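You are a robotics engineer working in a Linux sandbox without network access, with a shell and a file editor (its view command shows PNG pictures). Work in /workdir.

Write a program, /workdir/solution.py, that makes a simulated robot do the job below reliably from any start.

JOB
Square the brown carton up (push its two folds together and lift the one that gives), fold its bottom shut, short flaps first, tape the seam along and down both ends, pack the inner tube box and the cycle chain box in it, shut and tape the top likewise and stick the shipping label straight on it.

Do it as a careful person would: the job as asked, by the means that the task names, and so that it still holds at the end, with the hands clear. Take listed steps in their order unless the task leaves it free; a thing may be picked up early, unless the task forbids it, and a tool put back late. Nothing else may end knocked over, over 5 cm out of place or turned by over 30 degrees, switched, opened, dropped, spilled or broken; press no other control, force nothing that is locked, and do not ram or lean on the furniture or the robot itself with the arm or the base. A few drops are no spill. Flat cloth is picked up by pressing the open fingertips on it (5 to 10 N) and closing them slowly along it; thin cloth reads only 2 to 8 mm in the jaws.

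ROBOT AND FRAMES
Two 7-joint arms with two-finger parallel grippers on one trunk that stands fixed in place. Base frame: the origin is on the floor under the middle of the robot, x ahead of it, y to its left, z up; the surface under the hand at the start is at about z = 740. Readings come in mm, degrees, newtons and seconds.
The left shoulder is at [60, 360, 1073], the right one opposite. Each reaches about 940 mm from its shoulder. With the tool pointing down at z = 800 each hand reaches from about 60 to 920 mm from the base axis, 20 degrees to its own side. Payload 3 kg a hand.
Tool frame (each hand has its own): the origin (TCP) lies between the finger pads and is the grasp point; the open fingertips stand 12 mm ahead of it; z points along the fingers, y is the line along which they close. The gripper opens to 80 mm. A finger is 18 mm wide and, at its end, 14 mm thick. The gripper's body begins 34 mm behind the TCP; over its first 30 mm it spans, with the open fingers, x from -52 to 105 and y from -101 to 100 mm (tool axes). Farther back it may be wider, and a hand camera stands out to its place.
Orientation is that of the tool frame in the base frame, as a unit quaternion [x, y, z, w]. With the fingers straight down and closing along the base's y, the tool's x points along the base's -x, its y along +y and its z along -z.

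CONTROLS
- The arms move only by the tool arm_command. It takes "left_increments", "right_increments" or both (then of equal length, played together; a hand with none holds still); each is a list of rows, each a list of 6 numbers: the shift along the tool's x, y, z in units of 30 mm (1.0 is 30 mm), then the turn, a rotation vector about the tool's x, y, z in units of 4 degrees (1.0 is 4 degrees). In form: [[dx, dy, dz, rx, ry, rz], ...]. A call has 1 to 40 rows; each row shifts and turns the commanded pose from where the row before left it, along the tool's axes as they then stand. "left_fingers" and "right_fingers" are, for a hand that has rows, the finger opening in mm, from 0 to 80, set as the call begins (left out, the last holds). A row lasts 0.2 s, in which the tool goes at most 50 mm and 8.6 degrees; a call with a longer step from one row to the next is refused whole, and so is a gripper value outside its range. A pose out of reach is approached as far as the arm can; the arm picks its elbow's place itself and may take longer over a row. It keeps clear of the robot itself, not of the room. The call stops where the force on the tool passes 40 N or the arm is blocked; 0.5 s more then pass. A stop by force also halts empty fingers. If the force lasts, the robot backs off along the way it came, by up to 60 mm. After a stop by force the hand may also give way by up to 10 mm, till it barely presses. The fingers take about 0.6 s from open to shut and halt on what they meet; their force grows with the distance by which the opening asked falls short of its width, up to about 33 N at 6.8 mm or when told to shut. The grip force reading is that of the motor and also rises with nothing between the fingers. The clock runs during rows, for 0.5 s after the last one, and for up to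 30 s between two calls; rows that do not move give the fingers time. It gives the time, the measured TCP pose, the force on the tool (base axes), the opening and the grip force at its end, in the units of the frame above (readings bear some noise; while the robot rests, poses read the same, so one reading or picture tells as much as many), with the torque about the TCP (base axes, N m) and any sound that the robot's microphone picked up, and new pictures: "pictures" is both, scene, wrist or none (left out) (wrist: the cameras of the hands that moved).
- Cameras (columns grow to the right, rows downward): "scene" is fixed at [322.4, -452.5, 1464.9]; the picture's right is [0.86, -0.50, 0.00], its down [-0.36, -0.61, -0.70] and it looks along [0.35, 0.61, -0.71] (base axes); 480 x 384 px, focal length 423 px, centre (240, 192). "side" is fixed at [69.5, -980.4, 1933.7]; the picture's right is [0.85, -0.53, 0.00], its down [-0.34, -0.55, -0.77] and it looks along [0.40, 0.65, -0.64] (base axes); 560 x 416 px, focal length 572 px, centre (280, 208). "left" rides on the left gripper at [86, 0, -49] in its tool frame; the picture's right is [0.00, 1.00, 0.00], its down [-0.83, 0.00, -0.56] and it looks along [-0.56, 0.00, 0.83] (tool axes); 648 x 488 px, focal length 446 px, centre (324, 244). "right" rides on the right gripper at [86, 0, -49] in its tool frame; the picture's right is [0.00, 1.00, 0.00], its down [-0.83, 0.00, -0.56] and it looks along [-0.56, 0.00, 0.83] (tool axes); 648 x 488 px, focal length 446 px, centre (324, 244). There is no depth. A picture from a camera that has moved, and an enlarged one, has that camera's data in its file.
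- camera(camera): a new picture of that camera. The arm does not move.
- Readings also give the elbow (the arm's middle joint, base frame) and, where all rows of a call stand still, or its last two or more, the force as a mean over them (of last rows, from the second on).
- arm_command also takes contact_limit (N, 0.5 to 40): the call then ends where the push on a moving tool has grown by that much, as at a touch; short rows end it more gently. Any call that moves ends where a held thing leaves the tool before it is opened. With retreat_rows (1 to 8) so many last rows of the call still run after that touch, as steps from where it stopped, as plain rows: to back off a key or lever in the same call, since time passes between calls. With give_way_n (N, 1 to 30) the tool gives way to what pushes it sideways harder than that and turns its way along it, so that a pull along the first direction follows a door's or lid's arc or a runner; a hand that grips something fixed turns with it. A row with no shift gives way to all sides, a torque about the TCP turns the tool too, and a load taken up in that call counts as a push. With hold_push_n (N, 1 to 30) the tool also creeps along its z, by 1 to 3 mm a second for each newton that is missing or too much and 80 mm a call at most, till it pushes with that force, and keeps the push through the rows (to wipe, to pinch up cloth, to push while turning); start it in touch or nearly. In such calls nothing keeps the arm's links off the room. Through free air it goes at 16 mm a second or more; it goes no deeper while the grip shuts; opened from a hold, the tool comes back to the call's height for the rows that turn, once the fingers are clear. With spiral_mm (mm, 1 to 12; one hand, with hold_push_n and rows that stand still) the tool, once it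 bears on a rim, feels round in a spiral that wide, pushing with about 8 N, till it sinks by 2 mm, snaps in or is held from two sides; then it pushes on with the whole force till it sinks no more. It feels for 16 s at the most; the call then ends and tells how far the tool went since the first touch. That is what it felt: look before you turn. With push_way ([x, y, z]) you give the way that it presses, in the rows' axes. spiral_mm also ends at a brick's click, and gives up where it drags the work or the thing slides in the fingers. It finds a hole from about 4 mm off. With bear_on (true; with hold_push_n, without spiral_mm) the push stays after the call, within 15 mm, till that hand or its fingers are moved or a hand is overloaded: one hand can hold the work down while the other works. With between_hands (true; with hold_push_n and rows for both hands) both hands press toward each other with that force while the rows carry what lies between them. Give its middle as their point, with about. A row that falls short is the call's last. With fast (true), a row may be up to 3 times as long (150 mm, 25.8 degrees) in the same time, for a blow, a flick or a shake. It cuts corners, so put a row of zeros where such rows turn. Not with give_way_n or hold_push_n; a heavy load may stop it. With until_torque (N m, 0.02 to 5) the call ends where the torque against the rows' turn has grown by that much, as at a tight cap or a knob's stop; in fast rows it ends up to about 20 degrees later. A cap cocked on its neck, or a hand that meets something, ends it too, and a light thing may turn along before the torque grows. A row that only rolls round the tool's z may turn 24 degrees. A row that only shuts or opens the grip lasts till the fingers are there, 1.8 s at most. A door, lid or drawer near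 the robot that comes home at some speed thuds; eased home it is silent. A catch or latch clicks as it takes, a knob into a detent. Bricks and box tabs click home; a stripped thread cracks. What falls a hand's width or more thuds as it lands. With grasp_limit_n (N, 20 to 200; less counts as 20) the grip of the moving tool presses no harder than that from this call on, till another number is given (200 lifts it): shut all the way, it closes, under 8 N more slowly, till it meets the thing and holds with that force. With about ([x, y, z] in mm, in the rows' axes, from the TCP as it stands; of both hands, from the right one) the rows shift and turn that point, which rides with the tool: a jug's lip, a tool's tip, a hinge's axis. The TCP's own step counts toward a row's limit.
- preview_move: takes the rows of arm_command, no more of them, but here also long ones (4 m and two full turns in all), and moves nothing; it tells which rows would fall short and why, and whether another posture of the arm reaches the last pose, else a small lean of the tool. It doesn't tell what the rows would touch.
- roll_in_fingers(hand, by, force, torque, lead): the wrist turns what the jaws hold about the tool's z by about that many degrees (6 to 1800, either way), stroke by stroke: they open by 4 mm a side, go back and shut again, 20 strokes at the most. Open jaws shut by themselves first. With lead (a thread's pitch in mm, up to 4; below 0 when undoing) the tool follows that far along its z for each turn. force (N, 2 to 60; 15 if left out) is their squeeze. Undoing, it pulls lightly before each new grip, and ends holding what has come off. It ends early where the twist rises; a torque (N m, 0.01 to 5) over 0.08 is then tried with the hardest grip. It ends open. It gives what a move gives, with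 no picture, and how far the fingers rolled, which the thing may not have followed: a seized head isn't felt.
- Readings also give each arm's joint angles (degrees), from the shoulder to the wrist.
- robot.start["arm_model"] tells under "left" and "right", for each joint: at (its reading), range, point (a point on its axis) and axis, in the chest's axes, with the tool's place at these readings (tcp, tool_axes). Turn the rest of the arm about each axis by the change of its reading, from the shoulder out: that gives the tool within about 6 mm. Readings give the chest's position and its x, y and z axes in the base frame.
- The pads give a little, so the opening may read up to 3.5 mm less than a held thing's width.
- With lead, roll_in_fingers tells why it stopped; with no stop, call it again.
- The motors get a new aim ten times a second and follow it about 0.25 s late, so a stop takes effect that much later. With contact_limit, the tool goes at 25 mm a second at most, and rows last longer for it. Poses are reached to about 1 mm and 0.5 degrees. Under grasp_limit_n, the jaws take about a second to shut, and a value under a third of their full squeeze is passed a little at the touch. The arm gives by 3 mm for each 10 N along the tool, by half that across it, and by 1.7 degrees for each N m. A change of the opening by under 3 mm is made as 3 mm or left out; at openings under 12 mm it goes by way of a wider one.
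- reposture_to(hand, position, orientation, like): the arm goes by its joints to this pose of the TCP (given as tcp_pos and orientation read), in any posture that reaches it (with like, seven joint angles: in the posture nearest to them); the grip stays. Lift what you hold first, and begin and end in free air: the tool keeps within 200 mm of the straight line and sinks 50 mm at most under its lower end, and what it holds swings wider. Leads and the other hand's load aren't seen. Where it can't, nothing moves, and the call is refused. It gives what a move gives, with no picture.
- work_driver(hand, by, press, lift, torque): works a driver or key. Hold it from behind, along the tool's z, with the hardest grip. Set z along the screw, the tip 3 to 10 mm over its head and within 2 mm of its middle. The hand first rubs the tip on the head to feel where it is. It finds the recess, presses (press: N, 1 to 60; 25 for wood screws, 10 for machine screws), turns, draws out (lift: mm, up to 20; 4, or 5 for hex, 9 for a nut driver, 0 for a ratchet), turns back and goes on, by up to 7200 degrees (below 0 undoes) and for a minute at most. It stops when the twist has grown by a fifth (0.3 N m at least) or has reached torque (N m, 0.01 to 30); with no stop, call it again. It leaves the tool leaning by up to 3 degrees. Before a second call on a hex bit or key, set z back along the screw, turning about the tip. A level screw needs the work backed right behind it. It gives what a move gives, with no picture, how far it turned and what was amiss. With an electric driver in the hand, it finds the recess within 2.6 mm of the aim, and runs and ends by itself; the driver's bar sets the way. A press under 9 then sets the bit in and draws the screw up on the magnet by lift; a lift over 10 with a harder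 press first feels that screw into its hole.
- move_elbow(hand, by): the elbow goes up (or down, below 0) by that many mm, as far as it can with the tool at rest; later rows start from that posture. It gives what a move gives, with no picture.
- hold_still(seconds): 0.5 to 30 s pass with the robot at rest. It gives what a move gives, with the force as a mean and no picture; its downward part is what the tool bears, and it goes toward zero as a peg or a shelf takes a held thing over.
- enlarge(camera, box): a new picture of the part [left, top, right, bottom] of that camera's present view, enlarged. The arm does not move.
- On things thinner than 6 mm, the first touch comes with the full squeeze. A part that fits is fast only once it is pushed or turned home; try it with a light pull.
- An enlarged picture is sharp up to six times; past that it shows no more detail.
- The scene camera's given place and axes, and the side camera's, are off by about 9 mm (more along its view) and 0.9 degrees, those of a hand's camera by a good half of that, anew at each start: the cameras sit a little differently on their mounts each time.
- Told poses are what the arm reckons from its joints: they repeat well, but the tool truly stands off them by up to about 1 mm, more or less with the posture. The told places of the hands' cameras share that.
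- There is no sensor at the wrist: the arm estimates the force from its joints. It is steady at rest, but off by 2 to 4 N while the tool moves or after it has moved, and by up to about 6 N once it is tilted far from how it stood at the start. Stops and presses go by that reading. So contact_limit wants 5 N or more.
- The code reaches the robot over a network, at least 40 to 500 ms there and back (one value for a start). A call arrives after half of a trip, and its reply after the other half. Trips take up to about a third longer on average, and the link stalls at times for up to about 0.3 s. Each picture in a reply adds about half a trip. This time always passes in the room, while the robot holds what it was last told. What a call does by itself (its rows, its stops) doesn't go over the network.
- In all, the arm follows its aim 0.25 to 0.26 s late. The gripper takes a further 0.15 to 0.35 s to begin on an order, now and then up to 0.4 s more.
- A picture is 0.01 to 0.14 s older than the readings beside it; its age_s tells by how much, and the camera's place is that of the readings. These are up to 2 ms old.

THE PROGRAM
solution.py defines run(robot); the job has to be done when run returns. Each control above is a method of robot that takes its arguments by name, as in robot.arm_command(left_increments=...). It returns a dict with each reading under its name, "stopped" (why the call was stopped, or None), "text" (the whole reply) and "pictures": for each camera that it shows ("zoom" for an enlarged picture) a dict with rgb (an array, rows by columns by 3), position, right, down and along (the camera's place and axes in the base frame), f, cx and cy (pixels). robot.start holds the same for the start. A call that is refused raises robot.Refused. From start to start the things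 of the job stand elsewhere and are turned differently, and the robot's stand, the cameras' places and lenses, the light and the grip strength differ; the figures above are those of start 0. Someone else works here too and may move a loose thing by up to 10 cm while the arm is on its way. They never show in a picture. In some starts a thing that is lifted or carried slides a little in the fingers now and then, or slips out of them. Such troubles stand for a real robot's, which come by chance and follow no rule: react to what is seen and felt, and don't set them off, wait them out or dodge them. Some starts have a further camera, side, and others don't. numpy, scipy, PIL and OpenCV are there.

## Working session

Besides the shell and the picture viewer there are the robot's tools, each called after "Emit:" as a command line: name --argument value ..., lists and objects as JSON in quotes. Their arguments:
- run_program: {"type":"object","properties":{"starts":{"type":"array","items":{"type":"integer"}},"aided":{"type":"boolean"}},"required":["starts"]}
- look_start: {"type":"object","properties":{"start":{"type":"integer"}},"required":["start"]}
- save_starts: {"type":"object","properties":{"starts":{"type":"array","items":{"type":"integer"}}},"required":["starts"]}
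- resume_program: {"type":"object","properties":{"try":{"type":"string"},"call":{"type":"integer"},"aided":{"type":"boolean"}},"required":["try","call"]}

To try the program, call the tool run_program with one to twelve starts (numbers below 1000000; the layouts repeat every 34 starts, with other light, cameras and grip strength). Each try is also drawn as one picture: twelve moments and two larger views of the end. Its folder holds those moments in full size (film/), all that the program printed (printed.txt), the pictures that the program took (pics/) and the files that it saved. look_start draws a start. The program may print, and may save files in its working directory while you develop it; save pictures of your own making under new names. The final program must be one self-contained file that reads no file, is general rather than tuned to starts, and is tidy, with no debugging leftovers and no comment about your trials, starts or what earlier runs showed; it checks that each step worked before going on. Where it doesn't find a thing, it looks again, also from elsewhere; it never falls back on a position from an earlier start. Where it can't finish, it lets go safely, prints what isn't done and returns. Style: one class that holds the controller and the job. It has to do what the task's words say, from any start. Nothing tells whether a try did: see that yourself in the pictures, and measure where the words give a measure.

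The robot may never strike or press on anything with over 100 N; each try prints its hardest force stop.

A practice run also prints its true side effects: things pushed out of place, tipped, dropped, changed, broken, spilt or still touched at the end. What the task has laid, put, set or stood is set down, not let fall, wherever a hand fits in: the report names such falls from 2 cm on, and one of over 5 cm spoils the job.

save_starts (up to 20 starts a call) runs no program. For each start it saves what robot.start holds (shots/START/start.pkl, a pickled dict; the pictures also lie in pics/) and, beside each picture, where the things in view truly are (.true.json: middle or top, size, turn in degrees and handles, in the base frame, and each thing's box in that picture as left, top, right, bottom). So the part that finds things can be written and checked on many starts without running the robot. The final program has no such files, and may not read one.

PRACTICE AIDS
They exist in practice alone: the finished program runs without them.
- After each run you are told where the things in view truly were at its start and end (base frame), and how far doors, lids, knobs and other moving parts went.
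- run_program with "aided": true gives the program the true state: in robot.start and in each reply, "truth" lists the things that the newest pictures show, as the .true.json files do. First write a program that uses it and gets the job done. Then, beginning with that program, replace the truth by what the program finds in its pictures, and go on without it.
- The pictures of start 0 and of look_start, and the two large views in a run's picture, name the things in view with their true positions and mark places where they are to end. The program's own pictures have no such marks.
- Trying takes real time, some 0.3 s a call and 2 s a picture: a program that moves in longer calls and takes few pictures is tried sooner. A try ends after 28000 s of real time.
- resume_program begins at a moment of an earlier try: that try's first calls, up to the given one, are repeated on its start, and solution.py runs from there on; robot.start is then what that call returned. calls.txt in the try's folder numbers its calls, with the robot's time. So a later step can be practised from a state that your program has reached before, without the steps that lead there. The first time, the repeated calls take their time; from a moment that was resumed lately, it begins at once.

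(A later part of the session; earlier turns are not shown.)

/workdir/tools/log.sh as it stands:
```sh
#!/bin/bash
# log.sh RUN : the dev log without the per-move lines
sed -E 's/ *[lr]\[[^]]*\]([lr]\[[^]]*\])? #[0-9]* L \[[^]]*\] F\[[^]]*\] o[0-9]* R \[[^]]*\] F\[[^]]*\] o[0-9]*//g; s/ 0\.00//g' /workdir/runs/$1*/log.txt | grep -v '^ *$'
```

Emit:
run_program --starts '[104,142,110,146,113,149,117,152]' --aided true

```text
start 104: the program ran to its end; ended at 1434 s after 610 calls; force stops 0; side effects: none; picture: runs/098_start104/film.png
truly, at the start (base frame, mm): brown carton middle [596.0, 152.0, 742.0], turned -10.0 degrees; inner tube box middle [664.0, 445.0, 764.0], turned -110.0 degrees; brown carton inside top [590.0, 113.0, 818.0], turned -10.0 degrees; cycle chain box middle [616.0, 331.0, 756.0], turned 170.0 degrees; shipping label middle [792.0, 434.0, 815.0], turned -102.0 degrees; brown carton left bottom flap middle [548.0, 79.0, 748.0], turned to 0.0 degrees (shut 90.0, open 0.0); brown carton front bottom flap middle [582.0, 69.0, 742.0], turned to 0.0 degrees (shut 90.0, open 0.0); brown carton left wall middle [562.0, 158.0, 748.0], turned to 2.0 degrees (shut 90.0, open 0.0); red tape gun middle [652.0, -183.0, 769.0], turned 5.0 degrees; brown carton back bottom flap middle [730.0, 44.0, 751.0], turned to 0.0 degrees (shut 90.0, open 0.0); brown carton right bottom flap middle [765.0, 42.0, 744.0], turned to -0.0 degrees (shut 90.0, open 0.0); brown carton back wall middle [744.0, 127.0, 751.0], turned to 178.0 degrees (shut 90.0, open 0.0); brown carton left top flap middle [575.0, 237.0, 748.0], turned to 0.0 degrees (shut 90.0, open 0.0); brown carton front top flap middle [610.0, 235.0, 742.0], turned to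 0.0 degrees (shut 90.0, open 0.0); brown carton back top flap middle [758.0, 209.0, 751.0], turned to 0.0 degrees (shut 90.0, open 0.0)
truly, at the end (base frame, mm): brown carton middle [572.0, 97.0, 787.0], turned -4.0 degrees; inner tube box middle [523.0, 23.0, 771.0], turned 86.0 degrees; brown carton inside top [566.0, 21.0, 748.0], turned -4.0 degrees; cycle chain box middle [592.0, 16.0, 762.0], turned -93.0 degrees; shipping label middle [537.0, -7.0, 835.0], turned -94.0 degrees; brown carton left top flap middle [489.0, 25.0, 829.0], turned to 89.9 degrees (shut 90.0, open 0.0); brown carton front top flap middle [569.0, 59.0, 833.0], turned to 90.2 degrees (shut 90.0, open 0.0); brown carton back top flap middle [557.0, -17.0, 833.0], turned to 90.2 degrees (shut 90.0, open 0.0); brown carton right top flap middle [636.0, 17.0, 829.0], turned to 89.9 degrees (shut 90.0, open 0.0); brown carton left wall middle [451.0, 30.0, 787.0], turned to 92.2 degrees (shut 90.0, open 0.0); brown carton back wall middle [554.0, -55.0, 787.0], turned to 87.8 degrees (shut 90.0, open 0.0); brown carton right wall middle [674.0, 12.0, 787.0], turned to 92.2 degrees (shut 90.0, open 0.0); red tape gun middle [654.0, -183.0, 769.0], turned 2.0 degrees; brown carton left bottom flap middle [489.0, 25.0, 745.0], turned to 89.7 degrees (shut 90.0, open 0.0); brown carton front bottom flap middle [569.0, 59.0, 742.0], turned to 90.0 degrees (shut 90.0, open 0.0); brown carton back bottom flap middle [557.0, -17.0, 742.0], turned to 90.0 degrees (shut 90.0, open 0.0)
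truly, parts that move: brown carton left bottom flap turns from 90 (shut) to 0 (open) degrees: 0 at the start, 0 to 116 on the way, 89.7 at the end; brown carton front bottom flap turns from 90 (shut) to 0 (open) degrees: 0 at the start, -0.2 to 90.3 on the way, 90 at the end; brown carton left wall turns from 90 (shut) to 0 (open) degrees: 2 at the start, 2 to 135 on the way, 92.2 at the end; brown carton back bottom flap turns from 90 (shut) to 0 (open) degrees: 0 at the start, -1.9 to 90.3 on the way, 90 at the end; brown carton right bottom flap turns from 90 (shut) to 0 (open) degrees: -0 at the start, -0 to 115.7 on the way, 89.7 at the end; brown carton back wall turns from 90 (shut) to 0 (open) degrees: 178 at the start, 45 to 178 on the way, 87.8 at the end; brown carton left top flap turns from 90 (shut) to 0 (open) degrees: 0 at the start, 0 to 115.3 on the way, 89.9 at the end; brown carton front top flap turns from 90 (shut) to 0 (open) degrees: 0 at the start, -8.1 to 90.3 on the way, 90.2 at the end
The job is done.

start 142: the program ran to its end; ended at 1257 s after 577 calls; force stops 0; side effects: none; picture: runs/098_start142/film.png
truly, at the start (base frame, mm): brown carton middle [660.0, 153.0, 742.0], turned -81.0 degrees; inner tube box middle [546.0, 392.0, 764.0], turned 97.0 degrees; brown carton inside top [621.0, 147.0, 818.0], turned -81.0 degrees; cycle chain box middle [461.0, 333.0, 756.0], turned -80.0 degrees; shipping label middle [677.0, 447.0, 815.0], turned -89.0 degrees; brown carton back bottom flap middle [601.0, -8.0, 751.0], turned to 0.0 degrees (shut 90.0, open 0.0); brown carton right bottom flap middle [611.0, -42.0, 744.0], turned to -0.0 degrees (shut 90.0, open 0.0); brown carton back wall middle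 [684.0, 5.0, 751.0], turned to 178.0 degrees (shut 90.0, open 0.0); brown carton right wall middle [690.0, -30.0, 744.0], turned to 2.0 degrees (shut 90.0, open 0.0); brown carton front bottom flap middle [578.0, 140.0, 742.0], turned to 0.0 degrees (shut 90.0, open 0.0); brown carton left bottom flap middle [576.0, 175.0, 748.0], turned to 0.0 degrees (shut 90.0, open 0.0); brown carton back top flap middle [767.0, 18.0, 751.0], turned to 0.0 degrees (shut 90.0, open 0.0); brown carton left wall middle [655.0, 188.0, 748.0], turned to 2.0 degrees (shut 90.0, open 0.0); brown carton right top flap middle [769.0, -17.0, 744.0], turned to -0.0 degrees (shut 90.0, open 0.0); red tape gun middle [602.0, -233.0, 769.0], turned 5.0 degrees; brown carton front top flap middle [743.0, 167.0, 742.0], turned to 0.0 degrees (shut 90.0, open 0.0)
truly, at the end (base frame, mm): brown carton middle [505.0, -55.0, 787.0], turned 176.0 degrees; inner tube box middle [483.0, 22.0, 771.0], turned -92.0 degrees; brown carton inside top [511.0, 21.0, 748.0], turned 176.0 degrees; shipping label middle [495.0, -10.0, 835.0], turned -94.0 degrees; brown carton right top flap middle [440.0, 25.0, 829.0], turned to 89.9 degrees (shut 90.0, open 0.0); brown carton front top flap middle [508.0, -17.0, 833.0], turned to 90.2 degrees (shut 90.0, open 0.0); brown carton right wall middle [402.0, 29.0, 787.0], turned to 92.1 degrees (shut 90.0, open 0.0); brown carton back top flap middle [519.0, 59.0, 833.0], turned to 90.2 degrees (shut 90.0, open 0.0); brown carton left top flap middle [587.0, 17.0, 829.0], turned to 89.9 degrees (shut 90.0, open 0.0); red tape gun middle [606.0, -231.0, 769.0], turned 4.0 degrees; brown carton left wall middle [625.0, 13.0, 787.0], turned to 92.1 degrees (shut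 90.0, open 0.0); brown carton back wall middle [522.0, 97.0, 787.0], turned to 87.9 degrees (shut 90.0, open 0.0); brown carton right bottom flap middle [440.0, 25.0, 745.0], turned to 89.7 degrees (shut 90.0, open 0.0); brown carton front bottom flap middle [508.0, -17.0, 742.0], turned to 90.0 degrees (shut 90.0, open 0.0); brown carton left bottom flap middle [587.0, 17.0, 745.0], turned to 89.7 degrees (shut 90.0, open 0.0); brown carton back bottom flap middle [519.0, 59.0, 742.0], turned to 90.0 degrees (shut 90.0, open 0.0)
truly, parts that move: brown carton back bottom flap turns from 90 (shut) to 0 (open) degrees: 0 at the start, -1.9 to 90.3 on the way, 90 at the end; brown carton right bottom flap turns from 90 (shut) to 0 (open) degrees: -0 at the start, -0 to 115.6 on the way, 89.7 at the end; brown carton back wall turns from 90 (shut) to 0 (open) degrees: 178 at the start, 45 to 178 on the way, 87.9 at the end; brown carton right wall turns from 90 (shut) to 0 (open) degrees: 2 at the start, 2 to 135 on the way, 92.1 at the end; brown carton front bottom flap turns from 90 (shut) to 0 (open) degrees: 0 at the start, -0.3 to 90.3 on the way, 90 at the end; brown carton left bottom flap turns from 90 (shut) to 0 (open) degrees: 0 at the start, 0 to 115.8 on the way, 89.7 at the end; brown carton back top flap turns from 90 (shut) to 0 (open) degrees: 0 at the start, -1.9 to 90.3 on the way, 90.2 at the end; brown carton left wall turns from 90 (shut) to 0 (open) degrees: 2 at the start, 2 to 135 on the way, 92.1 at the end
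The job is done.

start 110: the program ran to its end; ended at 1457 s after 707 calls; force stops 0; side effects: none; picture: runs/098_start110/film.png
truly, at the start (base frame, mm): brown carton middle [505.0, 162.0, 742.0], turned -56.0 degrees; inner tube box middle [554.0, 388.0, 764.0], turned -139.0 degrees; brown carton inside top [473.0, 140.0, 818.0], turned -56.0 degrees; cycle chain box middle [394.0, 427.0, 756.0], turned 60.0 degrees; shipping label middle [690.0, 383.0, 815.0], turned -112.0 degrees; brown carton back bottom flap middle [520.0, -9.0, 751.0], turned to 0.0 degrees (shut 90.0, open 0.0); brown carton front bottom flap middle [436.0, 115.0, 742.0], turned to 0.0 degrees (shut 90.0, open 0.0); brown carton back wall middle [590.0, 38.0, 751.0], turned to 178.0 degrees (shut 90.0, open 0.0); brown carton left bottom flap middle [420.0, 147.0, 748.0], turned to 0.0 degrees (shut 90.0, open 0.0); brown carton left wall middle [486.0, 192.0, 748.0], turned to 2.0 degrees (shut 90.0, open 0.0); brown carton back top flap middle [659.0, 85.0, 751.0], turned to 0.0 degrees (shut 90.0, open 0.0); brown carton front top flap middle [575.0, 210.0, 742.0], turned to 0.0 degrees (shut 90.0, open 0.0); brown carton left top flap middle [552.0, 236.0, 748.0], turned to 0.0 degrees (shut 90.0, open 0.0); red tape gun middle [552.0, -233.0, 769.0], turned 5.0 degrees; label feeder middle [714.0, 373.0, 777.0], turned -112.0 degrees
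truly, at the end (base frame, mm): brown carton middle [564.0, -17.0, 787.0], turned 179.0 degrees; inner tube box middle [608.0, 55.0, 771.0], turned -92.0 degrees; brown carton inside top [565.0, 60.0, 748.0], turned 179.0 degrees; cycle chain box middle [539.0, 63.0, 762.0], turned 89.0 degrees; shipping label middle [551.0, 31.0, 835.0], turned -91.0 degrees; brown carton right top flap middle [495.0, 60.0, 829.0], turned to 89.9 degrees (shut 90.0, open 0.0); brown carton back top flap middle [573.0, 98.0, 833.0], turned to 90.2 degrees (shut 90.0, open 0.0); brown carton front top flap middle [565.0, 21.0, 833.0], turned to 90.2 degrees (shut 90.0, open 0.0); brown carton left top flap middle [642.0, 60.0, 829.0], turned to 89.9 degrees (shut 90.0, open 0.0); brown carton right wall middle [457.0, 63.0, 787.0], turned to 92.4 degrees (shut 90.0, open 0.0); brown carton back wall middle [574.0, 137.0, 787.0], turned to 87.6 degrees (shut 90.0, open 0.0); red tape gun middle [554.0, -229.0, 769.0], turned 8.0 degrees; brown carton left wall middle [680.0, 58.0, 787.0], turned to 92.4 degrees (shut 90.0, open 0.0); brown carton back bottom flap middle [573.0, 98.0, 742.0], turned to 90.0 degrees (shut 90.0, open 0.0); brown carton front bottom flap middle [565.0, 21.0, 742.0], turned to 90.0 degrees (shut 90.0, open 0.0); brown carton left bottom flap middle [642.0, 60.0, 745.0], turned to 89.7 degrees (shut 90.0, open 0.0)
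truly, parts that move: brown carton back bottom flap turns from 90 (shut) to 0 (open) degrees: 0 at the start, -2 to 90.3 on the way, 90 at the end; brown carton front bottom flap turns from 90 (shut) to 0 (open) degrees: 0 at the start, -2.2 to 90.3 on the way, 90 at the end; brown carton back wall turns from 90 (shut) to 0 (open) degrees: 178 at the start, 45 to 178 on the way, 87.6 at the end; brown carton left bottom flap turns from 90 (shut) to 0 (open) degrees: 0 at the start, 0 to 116 on the way, 89.7 at the end; brown carton left wall turns from 90 (shut) to 0 (open) degrees: 2 at the start, 2 to 135 on the way, 92.4 at the end; brown carton back top flap turns from 90 (shut) to 0 (open) degrees: 0 at the start, -1 to 90.3 on the way, 90.2 at the end; brown carton front top flap turns from 90 (shut) to 0 (open) degrees: 0 at the start, -1.9 to 90.3 on the way, 90.2 at the end; brown carton left top flap turns from 90 (shut) to 0 (open) degrees: 0 at the start, 0 to 115.4 on the way, 89.9 at the end
While standing the carton up, top uppermost, the carton is not where it was; looking again.
While packing the cycle chain box, a move fell short: stopped in row 5 (left hand): the held thing left the tool; the commanded pose is now the measured one; looking agai
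While taping the top, the tape gun is not where it was; looking again.
The job is done.

start 146: the program ran to its end; ended at 1595 s after 763 calls; force stops 4, the hardest at 50 N; side effects: none; picture: runs/098_start146/film.png
truly, at the start (base frame, mm): brown carton middle [709.0, 106.0, 742.0], turned -153.0 degrees; inner tube box middle [597.0, 392.0, 764.0], turned -89.0 degrees; brown carton inside top [691.0, 141.0, 818.0], turned -153.0 degrees; cycle chain box middle [523.0, 360.0, 756.0], turned -93.0 degrees; shipping label middle [715.0, 393.0, 815.0], turned -63.0 degrees; brown carton back top flap middle [613.0, -37.0, 751.0], turned to 0.0 degrees (shut 90.0, open 0.0); brown carton right top flap middle [579.0, -49.0, 744.0], turned to -0.0 degrees (shut 90.0, open 0.0); brown carton back wall middle [575.0, 38.0, 751.0], turned to 178.0 degrees (shut 90.0, open 0.0); brown carton right wall middle [543.0, 22.0, 744.0], turned to 2.0 degrees (shut 90.0, open 0.0); brown carton front top flap middle [746.0, 31.0, 742.0], turned to 0.0 degrees (shut 90.0, open 0.0); brown carton back bottom flap middle [537.0, 113.0, 751.0], turned to 0.0 degrees (shut 90.0, open 0.0); brown carton left top flap middle [776.0, 50.0, 748.0], turned to 0.0 degrees (shut 90.0, open 0.0); red tape gun middle [652.0, -233.0, 769.0], turned 5.0 degrees; brown carton right bottom flap middle [507.0, 93.0, 744.0], turned to -0.0 degrees (shut 90.0, open 0.0); brown carton left wall middle [740.0, 121.0, 748.0], turned to 2.0 degrees (shut 90.0, open 0.0); brown carton front bottom flap middle [671.0, 180.0, 742.0], turned to 0.0 degrees (shut 90.0, open 0.0)
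truly, at the end (base frame, mm): brown carton middle [573.0, 96.0, 787.0], turned -5.0 degrees; inner tube box middle [547.0, 21.0, 770.0], turned 86.0 degrees; brown carton inside top [566.0, 19.0, 748.0], turned -5.0 degrees; cycle chain box middle [606.0, 17.0, 763.0], turned 90.0 degrees; shipping label middle [546.0, 59.0, 835.0], turned -95.0 degrees; brown carton back top flap middle [556.0, -18.0, 833.0], turned to 90.2 degrees (shut 90.0, open 0.0); brown carton left top flap middle [489.0, 25.0, 829.0], turned to 90.0 degrees (shut 90.0, open 0.0); brown carton front top flap middle [569.0, 58.0, 833.0], turned to 90.3 degrees (shut 90.0, open 0.0); brown carton back wall middle [553.0, -56.0, 787.0], turned to 87.6 degrees (shut 90.0, open 0.0); brown carton left wall middle [451.0, 30.0, 787.0], turned to 92.4 degrees (shut 90.0, open 0.0); brown carton right top flap middle [636.0, 15.0, 829.0], turned to 90.0 degrees (shut 90.0, open 0.0); brown carton left bottom flap middle [489.0, 25.0, 745.0], turned to 89.7 degrees (shut 90.0, open 0.0); brown carton right wall middle [674.0, 9.0, 787.0], turned to 92.4 degrees (shut 90.0, open 0.0); label feeder middle [738.0, 405.0, 777.0], turned -63.0 degrees; brown carton back bottom flap middle [556.0, -18.0, 742.0], turned to 90.0 degrees (shut 90.0, open 0.0); brown carton front bottom flap middle [569.0, 58.0, 742.0], turned to 90.0 degrees (shut 90.0, open 0.0)
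truly, parts that move: brown carton back top flap turns from 90 (shut) to 0 (open) degrees: 0 at the start, -0.7 to 90.3 on the way, 90.2 at the end; brown carton right top flap turns from 90 (shut) to 0 (open) degrees: -0 at the start, -0 to 115.9 on the way, 90 at the end; brown carton back wall turns from 90 (shut) to 0 (open) degrees: 178 at the start, 45 to 178 on the way, 87.6 at the end; brown carton right wall turns from 90 (shut) to 0 (open) degrees: 2 at the start, 2 to 135 on the way, 92.4 at the end; brown carton front top flap turns from 90 (shut) to 0 (open) degrees: 0 at the start, -2 to 90.3 on the way, 90.3 at the end; brown carton back bottom flap turns from 90 (shut) to 0 (open) degrees: 0 at the start, -1.9 to 90.3 on the way, 90 at the end; brown carton left top flap turns from 90 (shut) to 0 (open) degrees: 0 at the start, 0 to 115.1 on the way, 90 at the end; brown carton right bottom flap turns from 90 (shut) to 0 (open) degrees: -0 at the start, -0 to 115.7 on the way, 89.7 at the end
While packing the inner tube box, a move fell short: stopped in row 11 (left hand): the force on the tool passed its limit at 50 N (the readings are from after the stop);
While packing the inner tube box, a move fell short: stopped in row 11 (left hand): the force on the tool passed its limit at 47 N (the readings are from after the stop);
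While packing the inner tube box, a move fell short: stopped in row 11 (left hand): the force on the tool passed its limit at 47 N (the readings are from after the stop);
While packing the inner tube box, a move fell short: stopped in row 11 (left hand): the force on the tool passed its limit at 47 N (the readings are from after the stop);
While taping the top, a move fell short: stopped in row 20 (left hand): the held thing left the tool; the commanded pose is now the measured one; looking again.
While taking the label, the label is not where it was; looking again.
The job is done.

start 113: the program ran to its end; ended at 1534 s after 657 calls; force stops 0; side effects: none; picture: runs/098_start113/film.png
truly, at the start (base frame, mm): brown carton middle [624.0, 133.0, 742.0], turned -64.0 degrees; inner tube box middle [681.0, 406.0, 764.0], turned -9.0 degrees; brown carton inside top [589.0, 115.0, 818.0], turned -64.0 degrees; cycle chain box middle [548.0, 413.0, 756.0], turned 89.0 degrees; shipping label middle [800.0, 463.0, 815.0], turned -94.0 degrees; brown carton back bottom flap middle [614.0, -39.0, 751.0], turned to 0.0 degrees (shut 90.0, open 0.0); brown carton right bottom flap middle [633.0, -69.0, 744.0], turned to -0.0 degrees (shut 90.0, open 0.0); brown carton front bottom flap middle [549.0, 96.0, 742.0], turned to 0.0 degrees (shut 90.0, open 0.0); brown carton left bottom flap middle [537.0, 129.0, 748.0], turned to 0.0 degrees (shut 90.0, open 0.0); brown carton back wall middle [690.0, -2.0, 751.0], turned to 178.0 degrees (shut 90.0, open 0.0); brown carton left wall middle [609.0, 164.0, 748.0], turned to 2.0 degrees (shut 90.0, open 0.0); red tape gun middle [702.0, -183.0, 769.0], turned 5.0 degrees; brown carton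 back top flap middle [765.0, 35.0, 751.0], turned to 0.0 degrees (shut 90.0, open 0.0); brown carton front top flap middle [700.0, 169.0, 742.0], turned to 0.0 degrees (shut 90.0, open 0.0); brown carton left top flap middle [681.0, 199.0, 748.0], turned to 0.0 degrees (shut 90.0, open 0.0); planet pinion middle [588.0, -365.0, 745.0], turned -76.0 degrees
truly, at the end (base frame, mm): brown carton middle [652.0, 173.0, 787.0], turned -20.0 degrees; inner tube box middle [606.0, 107.0, 770.0], turned 74.0 degrees; cycle chain box middle [665.0, 87.0, 763.0], turned -110.0 degrees; shipping label middle [623.0, 139.0, 835.0], turned -110.0 degrees; brown carton left top flap middle [560.0, 126.0, 829.0], turned to 90.0 degrees (shut 90.0, open 0.0); brown carton back top flap middle [619.0, 62.0, 833.0], turned to 90.2 degrees (shut 90.0, open 0.0); brown carton left wall middle [524.0, 137.0, 787.0], turned to 87.5 degrees (shut 90.0, open 0.0); brown carton front top flap middle [639.0, 137.0, 833.0], turned to 90.3 degrees (shut 90.0, open 0.0); brown carton right top flap middle [698.0, 73.0, 829.0], turned to 90.0 degrees (shut 90.0, open 0.0); brown carton back wall middle [606.0, 26.0, 787.0], turned to 92.5 degrees (shut 90.0, open 0.0); brown carton left bottom flap middle [560.0, 126.0, 745.0], turned to 89.7 degrees (shut 90.0, open 0.0); brown carton back bottom flap middle [619.0, 62.0, 742.0], turned to 90.0 degrees (shut 90.0, open 0.0); brown carton front bottom flap middle [639.0, 137.0, 742.0], turned to 90.0 degrees (shut 90.0, open 0.0); brown carton right wall middle [734.0, 62.0, 787.0], turned to 87.5 degrees (shut 90.0, open 0.0)
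truly, parts that move: brown carton back bottom flap turns from 90 (shut) to 0 (open) degrees: 0 at the start, -2 to 90.3 on the way, 90 at the end; brown carton right bottom flap turns from 90 (shut) to 0 (open) degrees: -0 at the start, -0 to 116 on the way, 89.7 at the end; brown carton front bottom flap turns from 90 (shut) to 0 (open) degrees: 0 at the start, -0.2 to 90.3 on the way, 90 at the end; brown carton left bottom flap turns from 90 (shut) to 0 (open) degrees: 0 at the start, 0 to 115.6 on the way, 89.7 at the end; brown carton back wall turns from 90 (shut) to 0 (open) degrees: 178 at the start, 45 to 178 on the way, 92.5 at the end; brown carton left wall turns from 90 (shut) to 0 (open) degrees: 2 at the start, 2 to 135 on the way, 87.5 at the end; brown carton back top flap turns from 90 (shut) to 0 (open) degrees: 0 at the start, 0 to 90.3 on the way, 90.2 at the end; brown carton front top flap turns from 90 (shut) to 0 (open) degrees: 0 at the start, -2 to 90.3 on the way, 90.3 at the end
While packing the inner tube box, the left hand is empty; looking again.
While taping the top, a move fell short: stopped in row 26 (right hand): the held thing left the tool; the commanded pose is now the measured one; looking again.
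The job is done.

start 149: the program ran to its end; ended at 1624 s after 733 calls; force stops 0; side effects: none; picture: runs/098_start149/film.png
truly, at the start (base frame, mm): brown carton middle [605.0, 111.0, 742.0], turned -46.0 degrees; inner tube box middle [634.0, 355.0, 764.0], turned -136.0 degrees; brown carton inside top [576.0, 84.0, 818.0], turned -46.0 degrees; cycle chain box middle [502.0, 346.0, 756.0], turned 102.0 degrees; shipping label middle [766.0, 390.0, 815.0], turned -92.0 degrees; brown carton front bottom flap middle [544.0, 53.0, 742.0], turned to 0.0 degrees (shut 90.0, open 0.0); brown carton left bottom flap middle [523.0, 81.0, 748.0], turned to 0.0 degrees (shut 90.0, open 0.0); brown carton back bottom flap middle [649.0, -55.0, 751.0], turned to 0.0 degrees (shut 90.0, open 0.0); brown carton left wall middle [580.0, 137.0, 748.0], turned to 2.0 degrees (shut 90.0, open 0.0); brown carton back wall middle [709.0, 4.0, 751.0], turned to 178.0 degrees (shut 90.0, open 0.0); red tape gun middle [652.0, -233.0, 769.0], turned 5.0 degrees; brown carton left top flap middle [638.0, 192.0, 748.0], turned to 0.0 degrees (shut 90.0, open 0.0); brown carton front top flap middle [665.0, 170.0, 742.0], turned to 0.0 degrees (shut 90.0, open 0.0); brown carton back top flap middle [769.0, 62.0, 751.0], turned to 0.0 degrees (shut 90.0, open 0.0)
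truly, at the end (base frame, mm): brown carton middle [560.0, -59.0, 787.0], turned 180.0 degrees; brown carton inside top [560.0, 18.0, 748.0], turned 180.0 degrees; shipping label middle [546.0, 52.0, 835.0], turned -89.0 degrees; brown carton front top flap middle [560.0, -21.0, 833.0], turned to 90.2 degrees (shut 90.0, open 0.0); brown carton right top flap middle [489.0, 16.0, 829.0], turned to 90.0 degrees (shut 90.0, open 0.0); brown carton back top flap middle [566.0, 56.0, 833.0], turned to 90.3 degrees (shut 90.0, open 0.0); brown carton left top flap middle [637.0, 19.0, 829.0], turned to 90.0 degrees (shut 90.0, open 0.0); brown carton right wall middle [451.0, 18.0, 787.0], turned to 92.4 degrees (shut 90.0, open 0.0); brown carton back wall middle [566.0, 95.0, 787.0], turned to 87.6 degrees (shut 90.0, open 0.0); brown carton left wall middle [675.0, 18.0, 787.0], turned to 92.4 degrees (shut 90.0, open 0.0); brown carton front bottom flap middle [560.0, -21.0, 742.0], turned to 90.0 degrees (shut 90.0, open 0.0); brown carton left bottom flap middle [637.0, 19.0, 745.0], turned to 89.7 degrees (shut 90.0, open 0.0); brown carton back bottom flap middle [566.0, 56.0, 742.0], turned to 90.0 degrees (shut 90.0, open 0.0); red tape gun middle [656.0, -235.0, 769.0], turned 6.0 degrees
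truly, parts that move: brown carton front bottom flap turns from 90 (shut) to 0 (open) degrees: 0 at the start, -0.3 to 90.3 on the way, 90 at the end; brown carton left bottom flap turns from 90 (shut) to 0 (open) degrees: 0 at the start, 0 to 116.1 on the way, 89.7 at the end; brown carton back bottom flap turns from 90 (shut) to 0 (open) degrees: 0 at the start, -2 to 90.3 on the way, 90 at the end; brown carton left wall turns from 90 (shut) to 0 (open) degrees: 2 at the start, 2 to 135 on the way, 92.4 at the end; brown carton back wall turns from 90 (shut) to 0 (open) degrees: 178 at the start, 45 to 178 on the way, 87.6 at the end; brown carton left top flap turns from 90 (shut) to 0 (open) degrees: 0 at the start, 0 to 115.8 on the way, 90 at the end; brown carton front top flap turns from 90 (shut) to 0 (open) degrees: 0 at the start, -1.1 to 90.3 on the way, 90.2 at the end; brown carton back top flap turns from 90 (shut) to 0 (open) degrees: 0 at the start, -1.7 to 90.3 on the way, 90.3 at the end
While inspecting the top's tape, a stretch of the seam or of an end is bare; looking again.
The job is done.

start 117: the program ran to its end; ended at 1599 s after 712 calls; force stops 6, the hardest at 123 N; side effects: none; picture: runs/098_start117/film.png
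truly, at the start (base frame, mm): brown carton middle [499.0, 219.0, 742.0], turned -71.0 degrees; inner tube box middle [568.0, 430.0, 764.0], turned -170.0 degrees; brown carton inside top [461.0, 207.0, 818.0], turned -71.0 degrees; cycle chain box middle [458.0, 432.0, 756.0], turned -87.0 degrees; shipping label middle [594.0, 546.0, 815.0], turned -93.0 degrees; brown carton back wall middle [547.0, 78.0, 751.0], turned to 178.0 degrees (shut 90.0, open 0.0); brown carton back top flap middle [627.0, 105.0, 751.0], turned to 0.0 degrees (shut 90.0, open 0.0); brown carton right wall middle [559.0, 44.0, 744.0], turned to 2.0 degrees (shut 90.0, open 0.0); brown carton back bottom flap middle [468.0, 50.0, 751.0], turned to 0.0 degrees (shut 90.0, open 0.0); brown carton right top flap middle [635.0, 70.0, 744.0], turned to -0.0 degrees (shut 90.0, open 0.0); brown carton right bottom flap middle [483.0, 18.0, 744.0], turned to -0.0 degrees (shut 90.0, open 0.0); brown carton front top flap middle [578.0, 247.0, 742.0], turned to 0.0 degrees (shut 90.0, open 0.0); brown carton left wall middle [488.0, 253.0, 748.0], turned to 2.0 degrees (shut 90.0, open 0.0); brown carton front bottom flap middle [420.0, 192.0, 742.0], turned to 0.0 degrees (shut 90.0, open 0.0); brown carton left top flap middle [563.0, 278.0, 748.0], turned to 0.0 degrees (shut 90.0, open 0.0); brown carton left bottom flap middle [412.0, 227.0, 748.0], turned to 0.0 degrees (shut 90.0, open 0.0)
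truly, at the end (base frame, mm): brown carton middle [524.0, 259.0, 787.0], turned -5.0 degrees; inner tube box middle [546.0, 174.0, 771.0], turned 84.0 degrees; brown carton inside top [517.0, 183.0, 748.0], turned -5.0 degrees; cycle chain box middle [482.0, 183.0, 763.0], turned -94.0 degrees; shipping label middle [499.0, 218.0, 835.0], turned -94.0 degrees; brown carton back top flap middle [508.0, 145.0, 833.0], turned to 90.2 degrees (shut 90.0, open 0.0); brown carton left top flap middle [441.0, 188.0, 829.0], turned to 90.0 degrees (shut 90.0, open 0.0); brown carton back wall middle [505.0, 106.0, 787.0], turned to 87.8 degrees (shut 90.0, open 0.0); brown carton front top flap middle [520.0, 221.0, 833.0], turned to 90.3 degrees (shut 90.0, open 0.0); brown carton left wall middle [403.0, 192.0, 787.0], turned to 92.2 degrees (shut 90.0, open 0.0); brown carton right top flap middle [588.0, 178.0, 829.0], turned to 90.0 degrees (shut 90.0, open 0.0); brown carton left bottom flap middle [441.0, 188.0, 745.0], turned to 89.7 degrees (shut 90.0, open 0.0); brown carton back bottom flap middle [508.0, 145.0, 742.0], turned to 90.0 degrees (shut 90.0, open 0.0); brown carton right wall middle [626.0, 173.0, 787.0], turned to 92.2 degrees (shut 90.0, open 0.0); brown carton front bottom flap middle [520.0, 221.0, 742.0], turned to 90.0 degrees (shut 90.0, open 0.0); brown carton right bottom flap middle [588.0, 178.0, 745.0], turned to 89.7 degrees (shut 90.0, open 0.0)
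truly, parts that move: brown carton back wall turns from 90 (shut) to 0 (open) degrees: 178 at the start, 45 to 178 on the way, 87.8 at the end; brown carton back top flap turns from 90 (shut) to 0 (open) degrees: 0 at the start, -1.3 to 90.3 on the way, 90.2 at the end; brown carton right wall turns from 90 (shut) to 0 (open) degrees: 2 at the start, 2 to 135 on the way, 92.2 at the end; brown carton back bottom flap turns from 90 (shut) to 0 (open) degrees: 0 at the start, -1.8 to 90.3 on the way, 90 at the end; brown carton right top flap turns from 90 (shut) to 0 (open) degrees: -0 at the start, -0 to 115.5 on the way, 90 at the end; brown carton right bottom flap turns from 90 (shut) to 0 (open) degrees: -0 at the start, -0 to 116 on the way, 89.7 at the end; brown carton front top flap turns from 90 (shut) to 0 (open) degrees: 0 at the start, -2 to 90.3 on the way, 90.3 at the end; brown carton left wall turns from 90 (shut) to 0 (open) degrees: 2 at the start, 2 to 135 on the way, 92.2 at the end
While squaring the carton, a move fell short: stopped in row 10 (right hand): the force on the tool passed its limit at 40 N (the readings are from after the stop); the c
While backing off, a move fell short: stopped in row 3 (left hand): the force on the tool passed its limit at 40 N (the readings are from after the stop); the commanded p
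While packing the inner tube box, a move fell short: stopped in row 1 (left hand): the force on the tool passed its limit at 123 N (the readings are from after the stop);
While taping the top, a move fell short: stopped in row 8 (right hand): the force on the tool passed its limit at 40 N (the readings are from after the stop); the command
While taking the label, the label is not where it was; looking again.
While pressing the label down, a move fell short: stopped in row 4 (left hand): the force on the tool passed its limit at 40 N (the readings are from after the stop); the
While pressing the label down, a move fell short: stopped in row 4 (left hand): the force on the tool passed its limit at 40 N (the readings are from after the stop); the
The job is done.

start 152: the program ran to its end; ended at 1479 s after 712 calls; force stops 1, the hardest at 40 N; side effects: none; picture: runs/098_start152/film.png
truly, at the start (base frame, mm): brown carton middle [639.0, 203.0, 742.0], turned -124.0 degrees; inner tube box middle [582.0, 518.0, 764.0], turned -105.0 degrees; brown carton inside top [606.0, 224.0, 818.0], turned -124.0 degrees; cycle chain box middle [457.0, 494.0, 756.0], turned 115.0 degrees; shipping label middle [683.0, 435.0, 815.0], turned -90.0 degrees; brown carton back wall middle [556.0, 78.0, 751.0], turned to 178.0 degrees (shut 90.0, open 0.0); brown carton right wall middle [536.0, 48.0, 744.0], turned to 2.0 degrees (shut 90.0, open 0.0); brown carton back top flap middle [626.0, 31.0, 751.0], turned to 0.0 degrees (shut 90.0, open 0.0); brown carton right top flap middle [603.0, 4.0, 744.0], turned to -0.0 degrees (shut 90.0, open 0.0); brown carton back bottom flap middle [486.0, 124.0, 751.0], turned to 0.0 degrees (shut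 90.0, open 0.0); brown carton right bottom flap middle [470.0, 93.0, 744.0], turned to -0.0 degrees (shut 90.0, open 0.0); red tape gun middle [602.0, -183.0, 769.0], turned 5.0 degrees; brown carton front top flap middle [709.0, 156.0, 742.0], turned to 0.0 degrees (shut 90.0, open 0.0); brown carton front bottom flap middle [569.0, 249.0, 742.0], turned to 0.0 degrees (shut 90.0, open 0.0); brown carton left wall middle [659.0, 232.0, 748.0], turned to 2.0 degrees (shut 90.0, open 0.0); brown carton left top flap middle [725.0, 187.0, 748.0], turned to 0.0 degrees (shut 90.0, open 0.0)
truly, at the end (base frame, mm): brown carton middle [575.0, 137.0, 787.0], turned -1.0 degrees; inner tube box middle [600.0, 61.0, 770.0], turned -92.0 degrees; brown carton inside top [574.0, 60.0, 748.0], turned -1.0 degrees; cycle chain box middle [539.0, 61.0, 763.0], turned 86.0 degrees; shipping label middle [552.0, 94.0, 835.0], turned -92.0 degrees; brown carton left top flap middle [497.0, 60.0, 829.0], turned to 90.0 degrees (shut 90.0, open 0.0); brown carton back top flap middle [566.0, 22.0, 833.0], turned to 90.2 degrees (shut 90.0, open 0.0); brown carton back wall middle [566.0, -17.0, 787.0], turned to 87.6 degrees (shut 90.0, open 0.0); brown carton front top flap middle [575.0, 99.0, 833.0], turned to 90.3 degrees (shut 90.0, open 0.0); brown carton left wall middle [459.0, 62.0, 787.0], turned to 92.4 degrees (shut 90.0, open 0.0); brown carton right top flap middle [644.0, 60.0, 829.0], turned to 90.0 degrees (shut 90.0, open 0.0); brown carton left bottom flap middle [497.0, 60.0, 745.0], turned to 89.7 degrees (shut 90.0, open 0.0); brown carton back bottom flap middle [566.0, 22.0, 742.0], turned to 90.0 degrees (shut 90.0, open 0.0); red tape gun middle [612.0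, -175.0, 769.0], turned 5.0 degrees; brown carton right wall middle [682.0, 57.0, 787.0], turned to 92.4 degrees (shut 90.0, open 0.0); brown carton right bottom flap middle [644.0, 60.0, 745.0], turned to 89.7 degrees (shut 90.0, open 0.0)
truly, parts that move: brown carton back wall turns from 90 (shut) to 0 (open) degrees: 178 at the start, 45 to 178 on the way, 87.6 at the end; brown carton right wall turns from 90 (shut) to 0 (open) degrees: 2 at the start, 2 to 135 on the way, 92.4 at the end; brown carton back top flap turns from 90 (shut) to 0 (open) degrees: 0 at the start, -1.9 to 90.3 on the way, 90.2 at the end; brown carton right top flap turns from 90 (shut) to 0 (open) degrees: -0 at the start, -0 to 114.7 on the way, 90 at the end; brown carton back bottom flap turns from 90 (shut) to 0 (open) degrees: 0 at the start, -2.1 to 90.3 on the way, 90 at the end; brown carton right bottom flap turns from 90 (shut) to 0 (open) degrees: -0 at the start, -0 to 115.9 on the way, 89.7 at the end; brown carton front top flap turns from 90 (shut) to 0 (open) degrees: 0 at the start, -0.1 to 90.3 on the way, 90.3 at the end; brown carton front bottom flap turns from 90 (shut) to 0 (open) degrees: 0 at the start, -0.3 to 90.3 on the way, 90 at the end
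While taping the bottom, a move through the air was stopped: stopped (right hand): the held thing left the tool; the commanded pose is now the measured one; looking again
While taping the bottom, a move fell short: stopped in row 12 (right hand): the held thing left the tool; the commanded pose is now the measured one; looking again.
While packing the cycle chain box, a move fell short: stopped in row 11 (left hand): the force on the tool passed its limit at 40 N (the readings are from after the stop)
The job is done.
```

```bash
cd /workdir
tools/log.sh 098_start117 | cut -c1-330
```

```text
<inner [10.   0.6] -0.4><cycle [ 0.6 -9.9] 0.1><label [ 4.3 -1.7] 2.6>
    C q0.46 on its side (526,148|-72.7) sh 6 [-1  0  0  0]  err [-2.8  0.7 -4.7] lw=2 rw=2 #19
<inner [-2.6 -1.4] -0.5><cycle [0.6 2.1] 0.4><label [0.8 2.7] -0.2><tape  [ 2.9 -6.2] -0.4>
    C q0.93 on its side (524,148|-71.3) sh 5 [ 0  2 -1  1]  err [-1.1  0.3 -4. ] lw=2 rw=2 #35
== squaring the carton #35 t61 cpu18
  slide the carton: 4/296 score 6 #38 {155/157}{106/106}
    C q0.91 on its side (550,147|-123.0) sh 6 [-1  3 -1  1]  err [-1.1  0.6 -4.5] lw=2 rw=2 #53
== squaring the carton #53 t123 cpu61
  square the carton: 0/1 score 13 #55 {140/144}{131/136}   !stop #61 L [654 309 756] F[ 2  0 -1] o40 R [444 -16 753] F[ 0 -1  2] o40
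[] [-17.7  41.5  21.4 113.4 -30.2  30.5 -97.4] [ 33.7  31.4   6.7 130.7 -11.5  19.   -6.9]
While squaring the carton, a move fell short: stopped in row 10 (right hand): the force on the tool passed its limit at 40 N (the readings are from after the stop); the commanded pose is now the measured one; looking again.
    C q0.96 on its side (550,147|-122.8) sh 5 [ 1  2 -1  1]  err [-1.8  0.5 -3.7] lw=2 rw=2 #71
== squaring the carton #71 t181 cpu84
  square the carton: 0/1 score 12 #73 {121/124}{101/105}
    C q0.63 on its side (551,145|-121.6) sh 83 [ 0  2 -1  1]  err [-0.8  2.7 -0.4] lw=81 rw=81 #93
    C q0.63 on its side (551,145|-121.6) sh 83 [ 0  2 -1  1]  err [-0.8  2.7 -0.4] lw=81 rw=81 #93
== standing the carton up, bottom uppermost #93 t251 cpu103
  stand the carton up: 35/80 score 8 #97 {133/155}
    C q0.74 standing (534,142|-1.0) sh 82 [ 0  0 -3 -1]  err [-3.5 -1.4  0.5] lw=81 rw=81 #112
    C q0.73 standing (534,142|-0.9) sh 82 [ 0  0 -2 -1]  err [-3.3 -1.6  0.5] lw=81 rw=81 #112
== folding the bottom's short flaps #112 t311 cpu123
  fold the short flaps: 0/1 score 19 #115 {150/202}{150/199}
    C q0.78 standing (533,144|0.1) sh 88 [ 0 -1 68 70]  err [-2.9 -2.1  0.5] lbf=69 lw=88 rbf=69 rw=88 #131
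== folding the bottom's long flaps #131 t356 cpu124
  fold the long flaps: 0/4 score 17 #135 {219/257}{156/269}
    C q0.67 standing (536,143|0.1) sh 90 [51 48 79 77]  err [-3.2 -1.7  0.5] Kbf=53 fbf=52 lw=89 rw=89 #169
    C q0.67 standing (536,143|-0.0) sh 90 [51 48 81 77]  err [-2.9 -2.   0.5] Kbf=53 fbf=52 lw=89 rw=89 #169
== taping the bottom #169 t453 cpu128
  turn the carton: 1/18 score 17 #172 {87/88}{112/122}
    C q0.71 standing (511,100|81.0) sh 89 [53 52 78 82]  err [1.1 0.5 0.5] Kbf=53 fbf=52 lw=92 rw=92 #190
    C q0.71 standing (512,100|80.9) sh 89 [52 52 78 81]  err [1.  0.5 0.5] Kbf=53 fbf=52 lw=92 rw=92 #190
== taping the bottom #190 t502 cpu138
<tape  [0.5 1.1] 2.6>  take the tape gun: 0/1 score 20 #200 {64/116}(h 11.1)  tape the seam: 0/9 score 4 #211 (gun [-0.6  0.1 -0.3])(h 12.3){291/321}[l 19.2>19.2 +0mm o-1.1](rip1)[r 5.9>5.9 +0mm o+0.2](rip1)(rip1)(rip1)[r 7.7>10.5 +1mm o+0.0](rip1)(rip6)(rip1)[l 26.3>26.3 +0mm o-0.4](rip1)[r 5.0>6.7 +2mm o+0.0](rip2)(snap1)  put
    C q0.81 standing (515,104|80.9) sh 90 [83 77 85 83]  err [-2.8 -3.   0.5] lw=92 rw=92 #254
== inspecting the bottom's tape #254 t647 cpu141
 0.12/0.04 0.03/0.12 -0.10/0.22 -0.20/0.34 0.46/-0.04 0.45/-0.05 0.58/-0.14 0.57/-0.12 0.54/-0.15 0.49/-0.13 0.81/-0.18 0.79/-0.20
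    C q0.63 standing (514,103|81.2) sh 93 [90 90 90 90]  err [-1.1 -1.7  0.5] lw=92 rw=92 #268
    C q0.60 standing (514,103|81.2) sh 93 [90 90 90 90]  err [-1.5 -1.7  0.5] lw=92 rw=92 #268
    C q0.74 standing (514,102|80.7) sh 92 [90 90 90 90]  err [-1.1 -1.2  0.5] lw=92 rw=92 #274
    C q0.74 standing (514,102|80.7) sh 92 [90 90 90 90]  err [-1.  -1.2  0.5] lw=92 rw=92 #274
== turning the carton over #274 t678 cpu146
  lay the carton down: 1/12 score 11 #277 {164/171}{115/124}
    C q0.62 on its end (648,113|112.9) sh 86 [ 0 -1  1  0]  err [-4.7 -1.6  0.3] lw=92 rw=92 #296
    C q0.62 on its end (648,113|112.9) sh 86 [ 0 -1  1  0]  err [-4.7 -1.6  0.3] lw=92 rw=92 #296
== standing the carton up, top uppermost #296 t752 cpu185
  stand the carton up: 29/84 score 19 #298 {75/91}
    C q0.78 standing (535,173|0.3) sh 86 [ 3 -5 -2  0]  err [-5.1  2.5 -0.2] lw=92 rw=92 #313
== packing the inner tube box #313 t806 cpu205
<inner [-3.1  0.5] -0.3>  pack the inner tube box: 29/112 score 1 #323 {110/110}   !stop #328 L [571 430 789] F[ 1 -5  1] o62 R [ 280 -600 1270] F[ 0  0 -1] o58
[] [ 10.3  26.5 -15.8 133.   12.7  21.8  -5.3] [-14.2 -43.9 -20.3 125.4 -14.1  96.6 -30.9]
   !stop #329 L [570 429 779] F[-1  0  0] o63 R [ 280 -600 1270] F[-1 -1 -2] o58
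[] [  9.6  28.  -14.8 132.7  13.6  20.5  -5.8] [-14.2 -43.9 -20.3 125.4 -14.1  96.6 -30.8]
While backing off, a move fell short: stopped in row 3 (left hand): the force on the tool passed its limit at 40 N (the readings are from after the stop); the commanded pose is now the measured one
While packing the inner tube box, a move fell short: stopped in row 1 (left hand): the force on the tool passed its limit at 123 N (the readings are from after the stop); the commanded pose is now the measured one; looking again.
    C q0.82 standing (533,175|0.1) sh 87 [ -3  -1  -3 -14]  err [-2.6  1.4 -0.2] lw=92 rw=92 #339
== packing the inner tube box #339 t856 cpu207
<inner [ 1.8 -0.5] -0.1>  pack the inner tube box: 0/112 score 1 #351 {102/108}<cycle chain box?>
    C q0.89 standing (532,173|0.6) sh 87 [ -1  -1  -3 -18]  err [-0.6 -0.1 -0.2] lw=92 rw=92 #370
== packing the cycle chain box #370 t914 cpu210
<cycle chain box?><cycle [-1.5  3.9] 0.6>  pack the cycle chain box: 5/52 score 18 #385 {85/86}(thud1)
    C q0.92 standing (533,174|0.3) sh 88 [-4 -3 -6  0]  err [-1.  -0.3  0.4] lw=92 #403
== folding the top's short flaps #403 t980 cpu213
  fold the short flaps: 0/1 score 17 #406 {110/147}{75/138}
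    C q0.92 standing (535,174|0.4) sh 88 [-2 -1 68 67]  err [-3.7 -0.6 -0.2] ltf=69 lw=92 rtf=69 rw=92 #421
== folding the top's long flaps #421 t1022 cpu214
  fold the long flaps: 2/4 score 12 #423 {186/224}{80/148}
    C q0.85 standing (535,175|0.7) sh 88 [55 50 82 75]  err [-1.3 -2.  -0.2] Ktf=53 ftf=52 lw=92 #458
== taping the top #458 t1117 cpu216
  turn the carton: 1/3 score 15 #461 {140/142}{58/62}
    C q0.70 standing (515,181|84.7) sh 88 [50 49 75 73]  err [-0.3  1.1 -0.2] Ktf=53 ftf=52 lw=92 rw=92 #479
    C q0.70 standing (515,181|84.7) sh 88 [50 49 75 73]  err [-0.3  1.1 -0.2] Ktf=53 ftf=52 lw=92 rw=92 #479
== taping the top #479 t1168 cpu228
<tape  [ 9.6 -2.6] 0.4>  take the tape gun: 0/1 score 20 #487 {97/116}   !stop #491 L [602  17 991] F[1 0 1] o44 R [ 581 -154  807] F[-1  3  2] o60
[] [ -2.5  20.5  34.7 110.4   2.3  44.7 -61.9] [ 16.4  27.8   4.8 124.5  -4.6  27.7  17.1]
While taping the top, a move fell short: stopped in row 8 (right hand): the force on the tool passed its limit at 40 N (the readings are from after the stop); the commanded pose is now the measured one; looking again.
    C q0.73 standing (514,178|85.4) sh 87 [49 51 78 77]  err [ 0.3  4.6 -0.2] Ktf=53 ftf=52 lw=92 rw=92 #499
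    C q0.71 standing (514,178|85.4) sh 87 [49 51 79 78]  err [ 0.3  4.6 -0.2] Ktf=53 ftf=52 lw=92 rw=92 #499
== taping the top #499 t1204 cpu231
<tape  [8.9 2.4] -0.4>  take the tape gun: 0/1 score 20 #506 {86/123}(h 11.3)  tape the seam: 6/9 score 4 #516 (gun [-5.4 -0.3  1.2])(h 12.6){185/270}[l 20.0>20.0 +0mm o-0.7](rip1)[r 4.9>5.1 +5mm o+0.2](rip1)(rip1)[r 2.9>10.8 +5mm o+0.0](rip1)(rip6)(rip1)[l 29.2>24.3 -2mm o+0.2](rip1)[r -0.5>5.5 +8mm o+0.0](rip3 snap1)(snap1)  p
    C q0.93 standing (516,184|85.1) sh 88 [79 78 89 83]  err [-1.3 -1.7 -0.2] lw=92 rw=92 #562
== inspecting the top's tape #562 t1342 cpu234
 0.08/0.07 0.03/0.10 -0.09/0.20 -0.17/0.28 0.40/-0.07 0.39/-0.04 0.56/-0.15 0.51/-0.13 0.56/-0.12 0.60/-0.12 0.61/-0.12 0.57/-0.09
    C q0.81 standing (516,185|85.1) sh 86 [90 90 90 90]  err [-1.2 -2.3 -0.2] lw=92 rw=92 #578
== taking the label #578 t1368 cpu235
<label [-3.1  0. ] 0.1>  take the label: 2/56 score 4 #587 {27/63}While taking the label, the label is not where it was; looking again.
    C q0.87 standing (516,186|85.2) sh 88 [90 90 90 90]  err [-1.2 -3.3 -0.2] lw=92 rw=92 #595
== taking the label #595 t1399 cpu236
<label [-2.7 -1.5] 0.3>  take the label: 2/56 score 4 #604 {39/63}  carry the label over: 2/4 score 5 #613 
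    C q0.82 standing (515,185|84.9) sh 88 [90 90 90 90]  err [-0.8 -2.1 -0.2] lw=92 rw=92 #622
== sticking the label on #622 t1452 cpu238
  carry the label over: 3/4 score 5 #623 
    TWIST -1.5 [-3.   1.7  2.2] sag [20.7] share 0.78 #629
  carry the label over: 2/4 score 5 #629 {51/62}  FAILED hold the label down [-13.2 -13.3 -99.  -99. ]
    right: | arm 19 q4 35@0/4 own 200@0 miss 0
== pressing the label down #638 t1483 cpu239
  press the label down: 1/8 score 20 #645 [l 12.7>12.7 +0mm o+0.0]   !stop #651 L [525 218 847] F[2 0 2] o30 R [ 498   27 1088] F[-3  1  1] o50
[] [ 35.   14.  -16.8 140.2   8.3  26.4   7.4] [  1.1   1.3  37.9 117.6  13.6  52.7 -58.7]
While pressing the label down, a move fell short: stopped in row 4 (left hand): the force on the tool passed its limit at 40 N (the readings are from after the stop); the commanded pose is now the measured one; looking again.
== pressing the label down #653 t1510 cpu239
  press the label down: 1/8 score 20 #660 [l 13.0>13.0 +0mm o+0.0][l 14.7>12.0 -2mm o+0.2][l 10.3>10.3 +0mm o+0.2][l 12.0>12.0 +0mm o+0.2]   !stop #676 L [456 223 847] F[ 1 -1  2] o30 R [ 597   54 1088] F[-3  3  1] o50
[] [ 31.1   5.4 -11.4 153.    2.3  21.6  13.8] [  6.   25.6  34.4  87.1   1.   69.3 -82.7]
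While pressing the label down, a move fell short: stopped in row 4 (left hand): the force on the tool passed its limit at 40 N (the readings are from after the stop); the commanded pose is now the measured one; looking again.
== pressing the label down #678 t1548 cpu240
  press the label down: 4/8 score 20 #685 [r 9.4>9.4 +0mm o+0.6][r 13.8>10.1 -1mm o+0.4][r 9.9>9.9 +0mm o+0.4][r 9.6>9.6 +0mm o+0.6][r 9.8>9.8 +0mm o+0.6]LABEL 1.1 [32.2 15.5 20. ] -94.0
The job is done.
```

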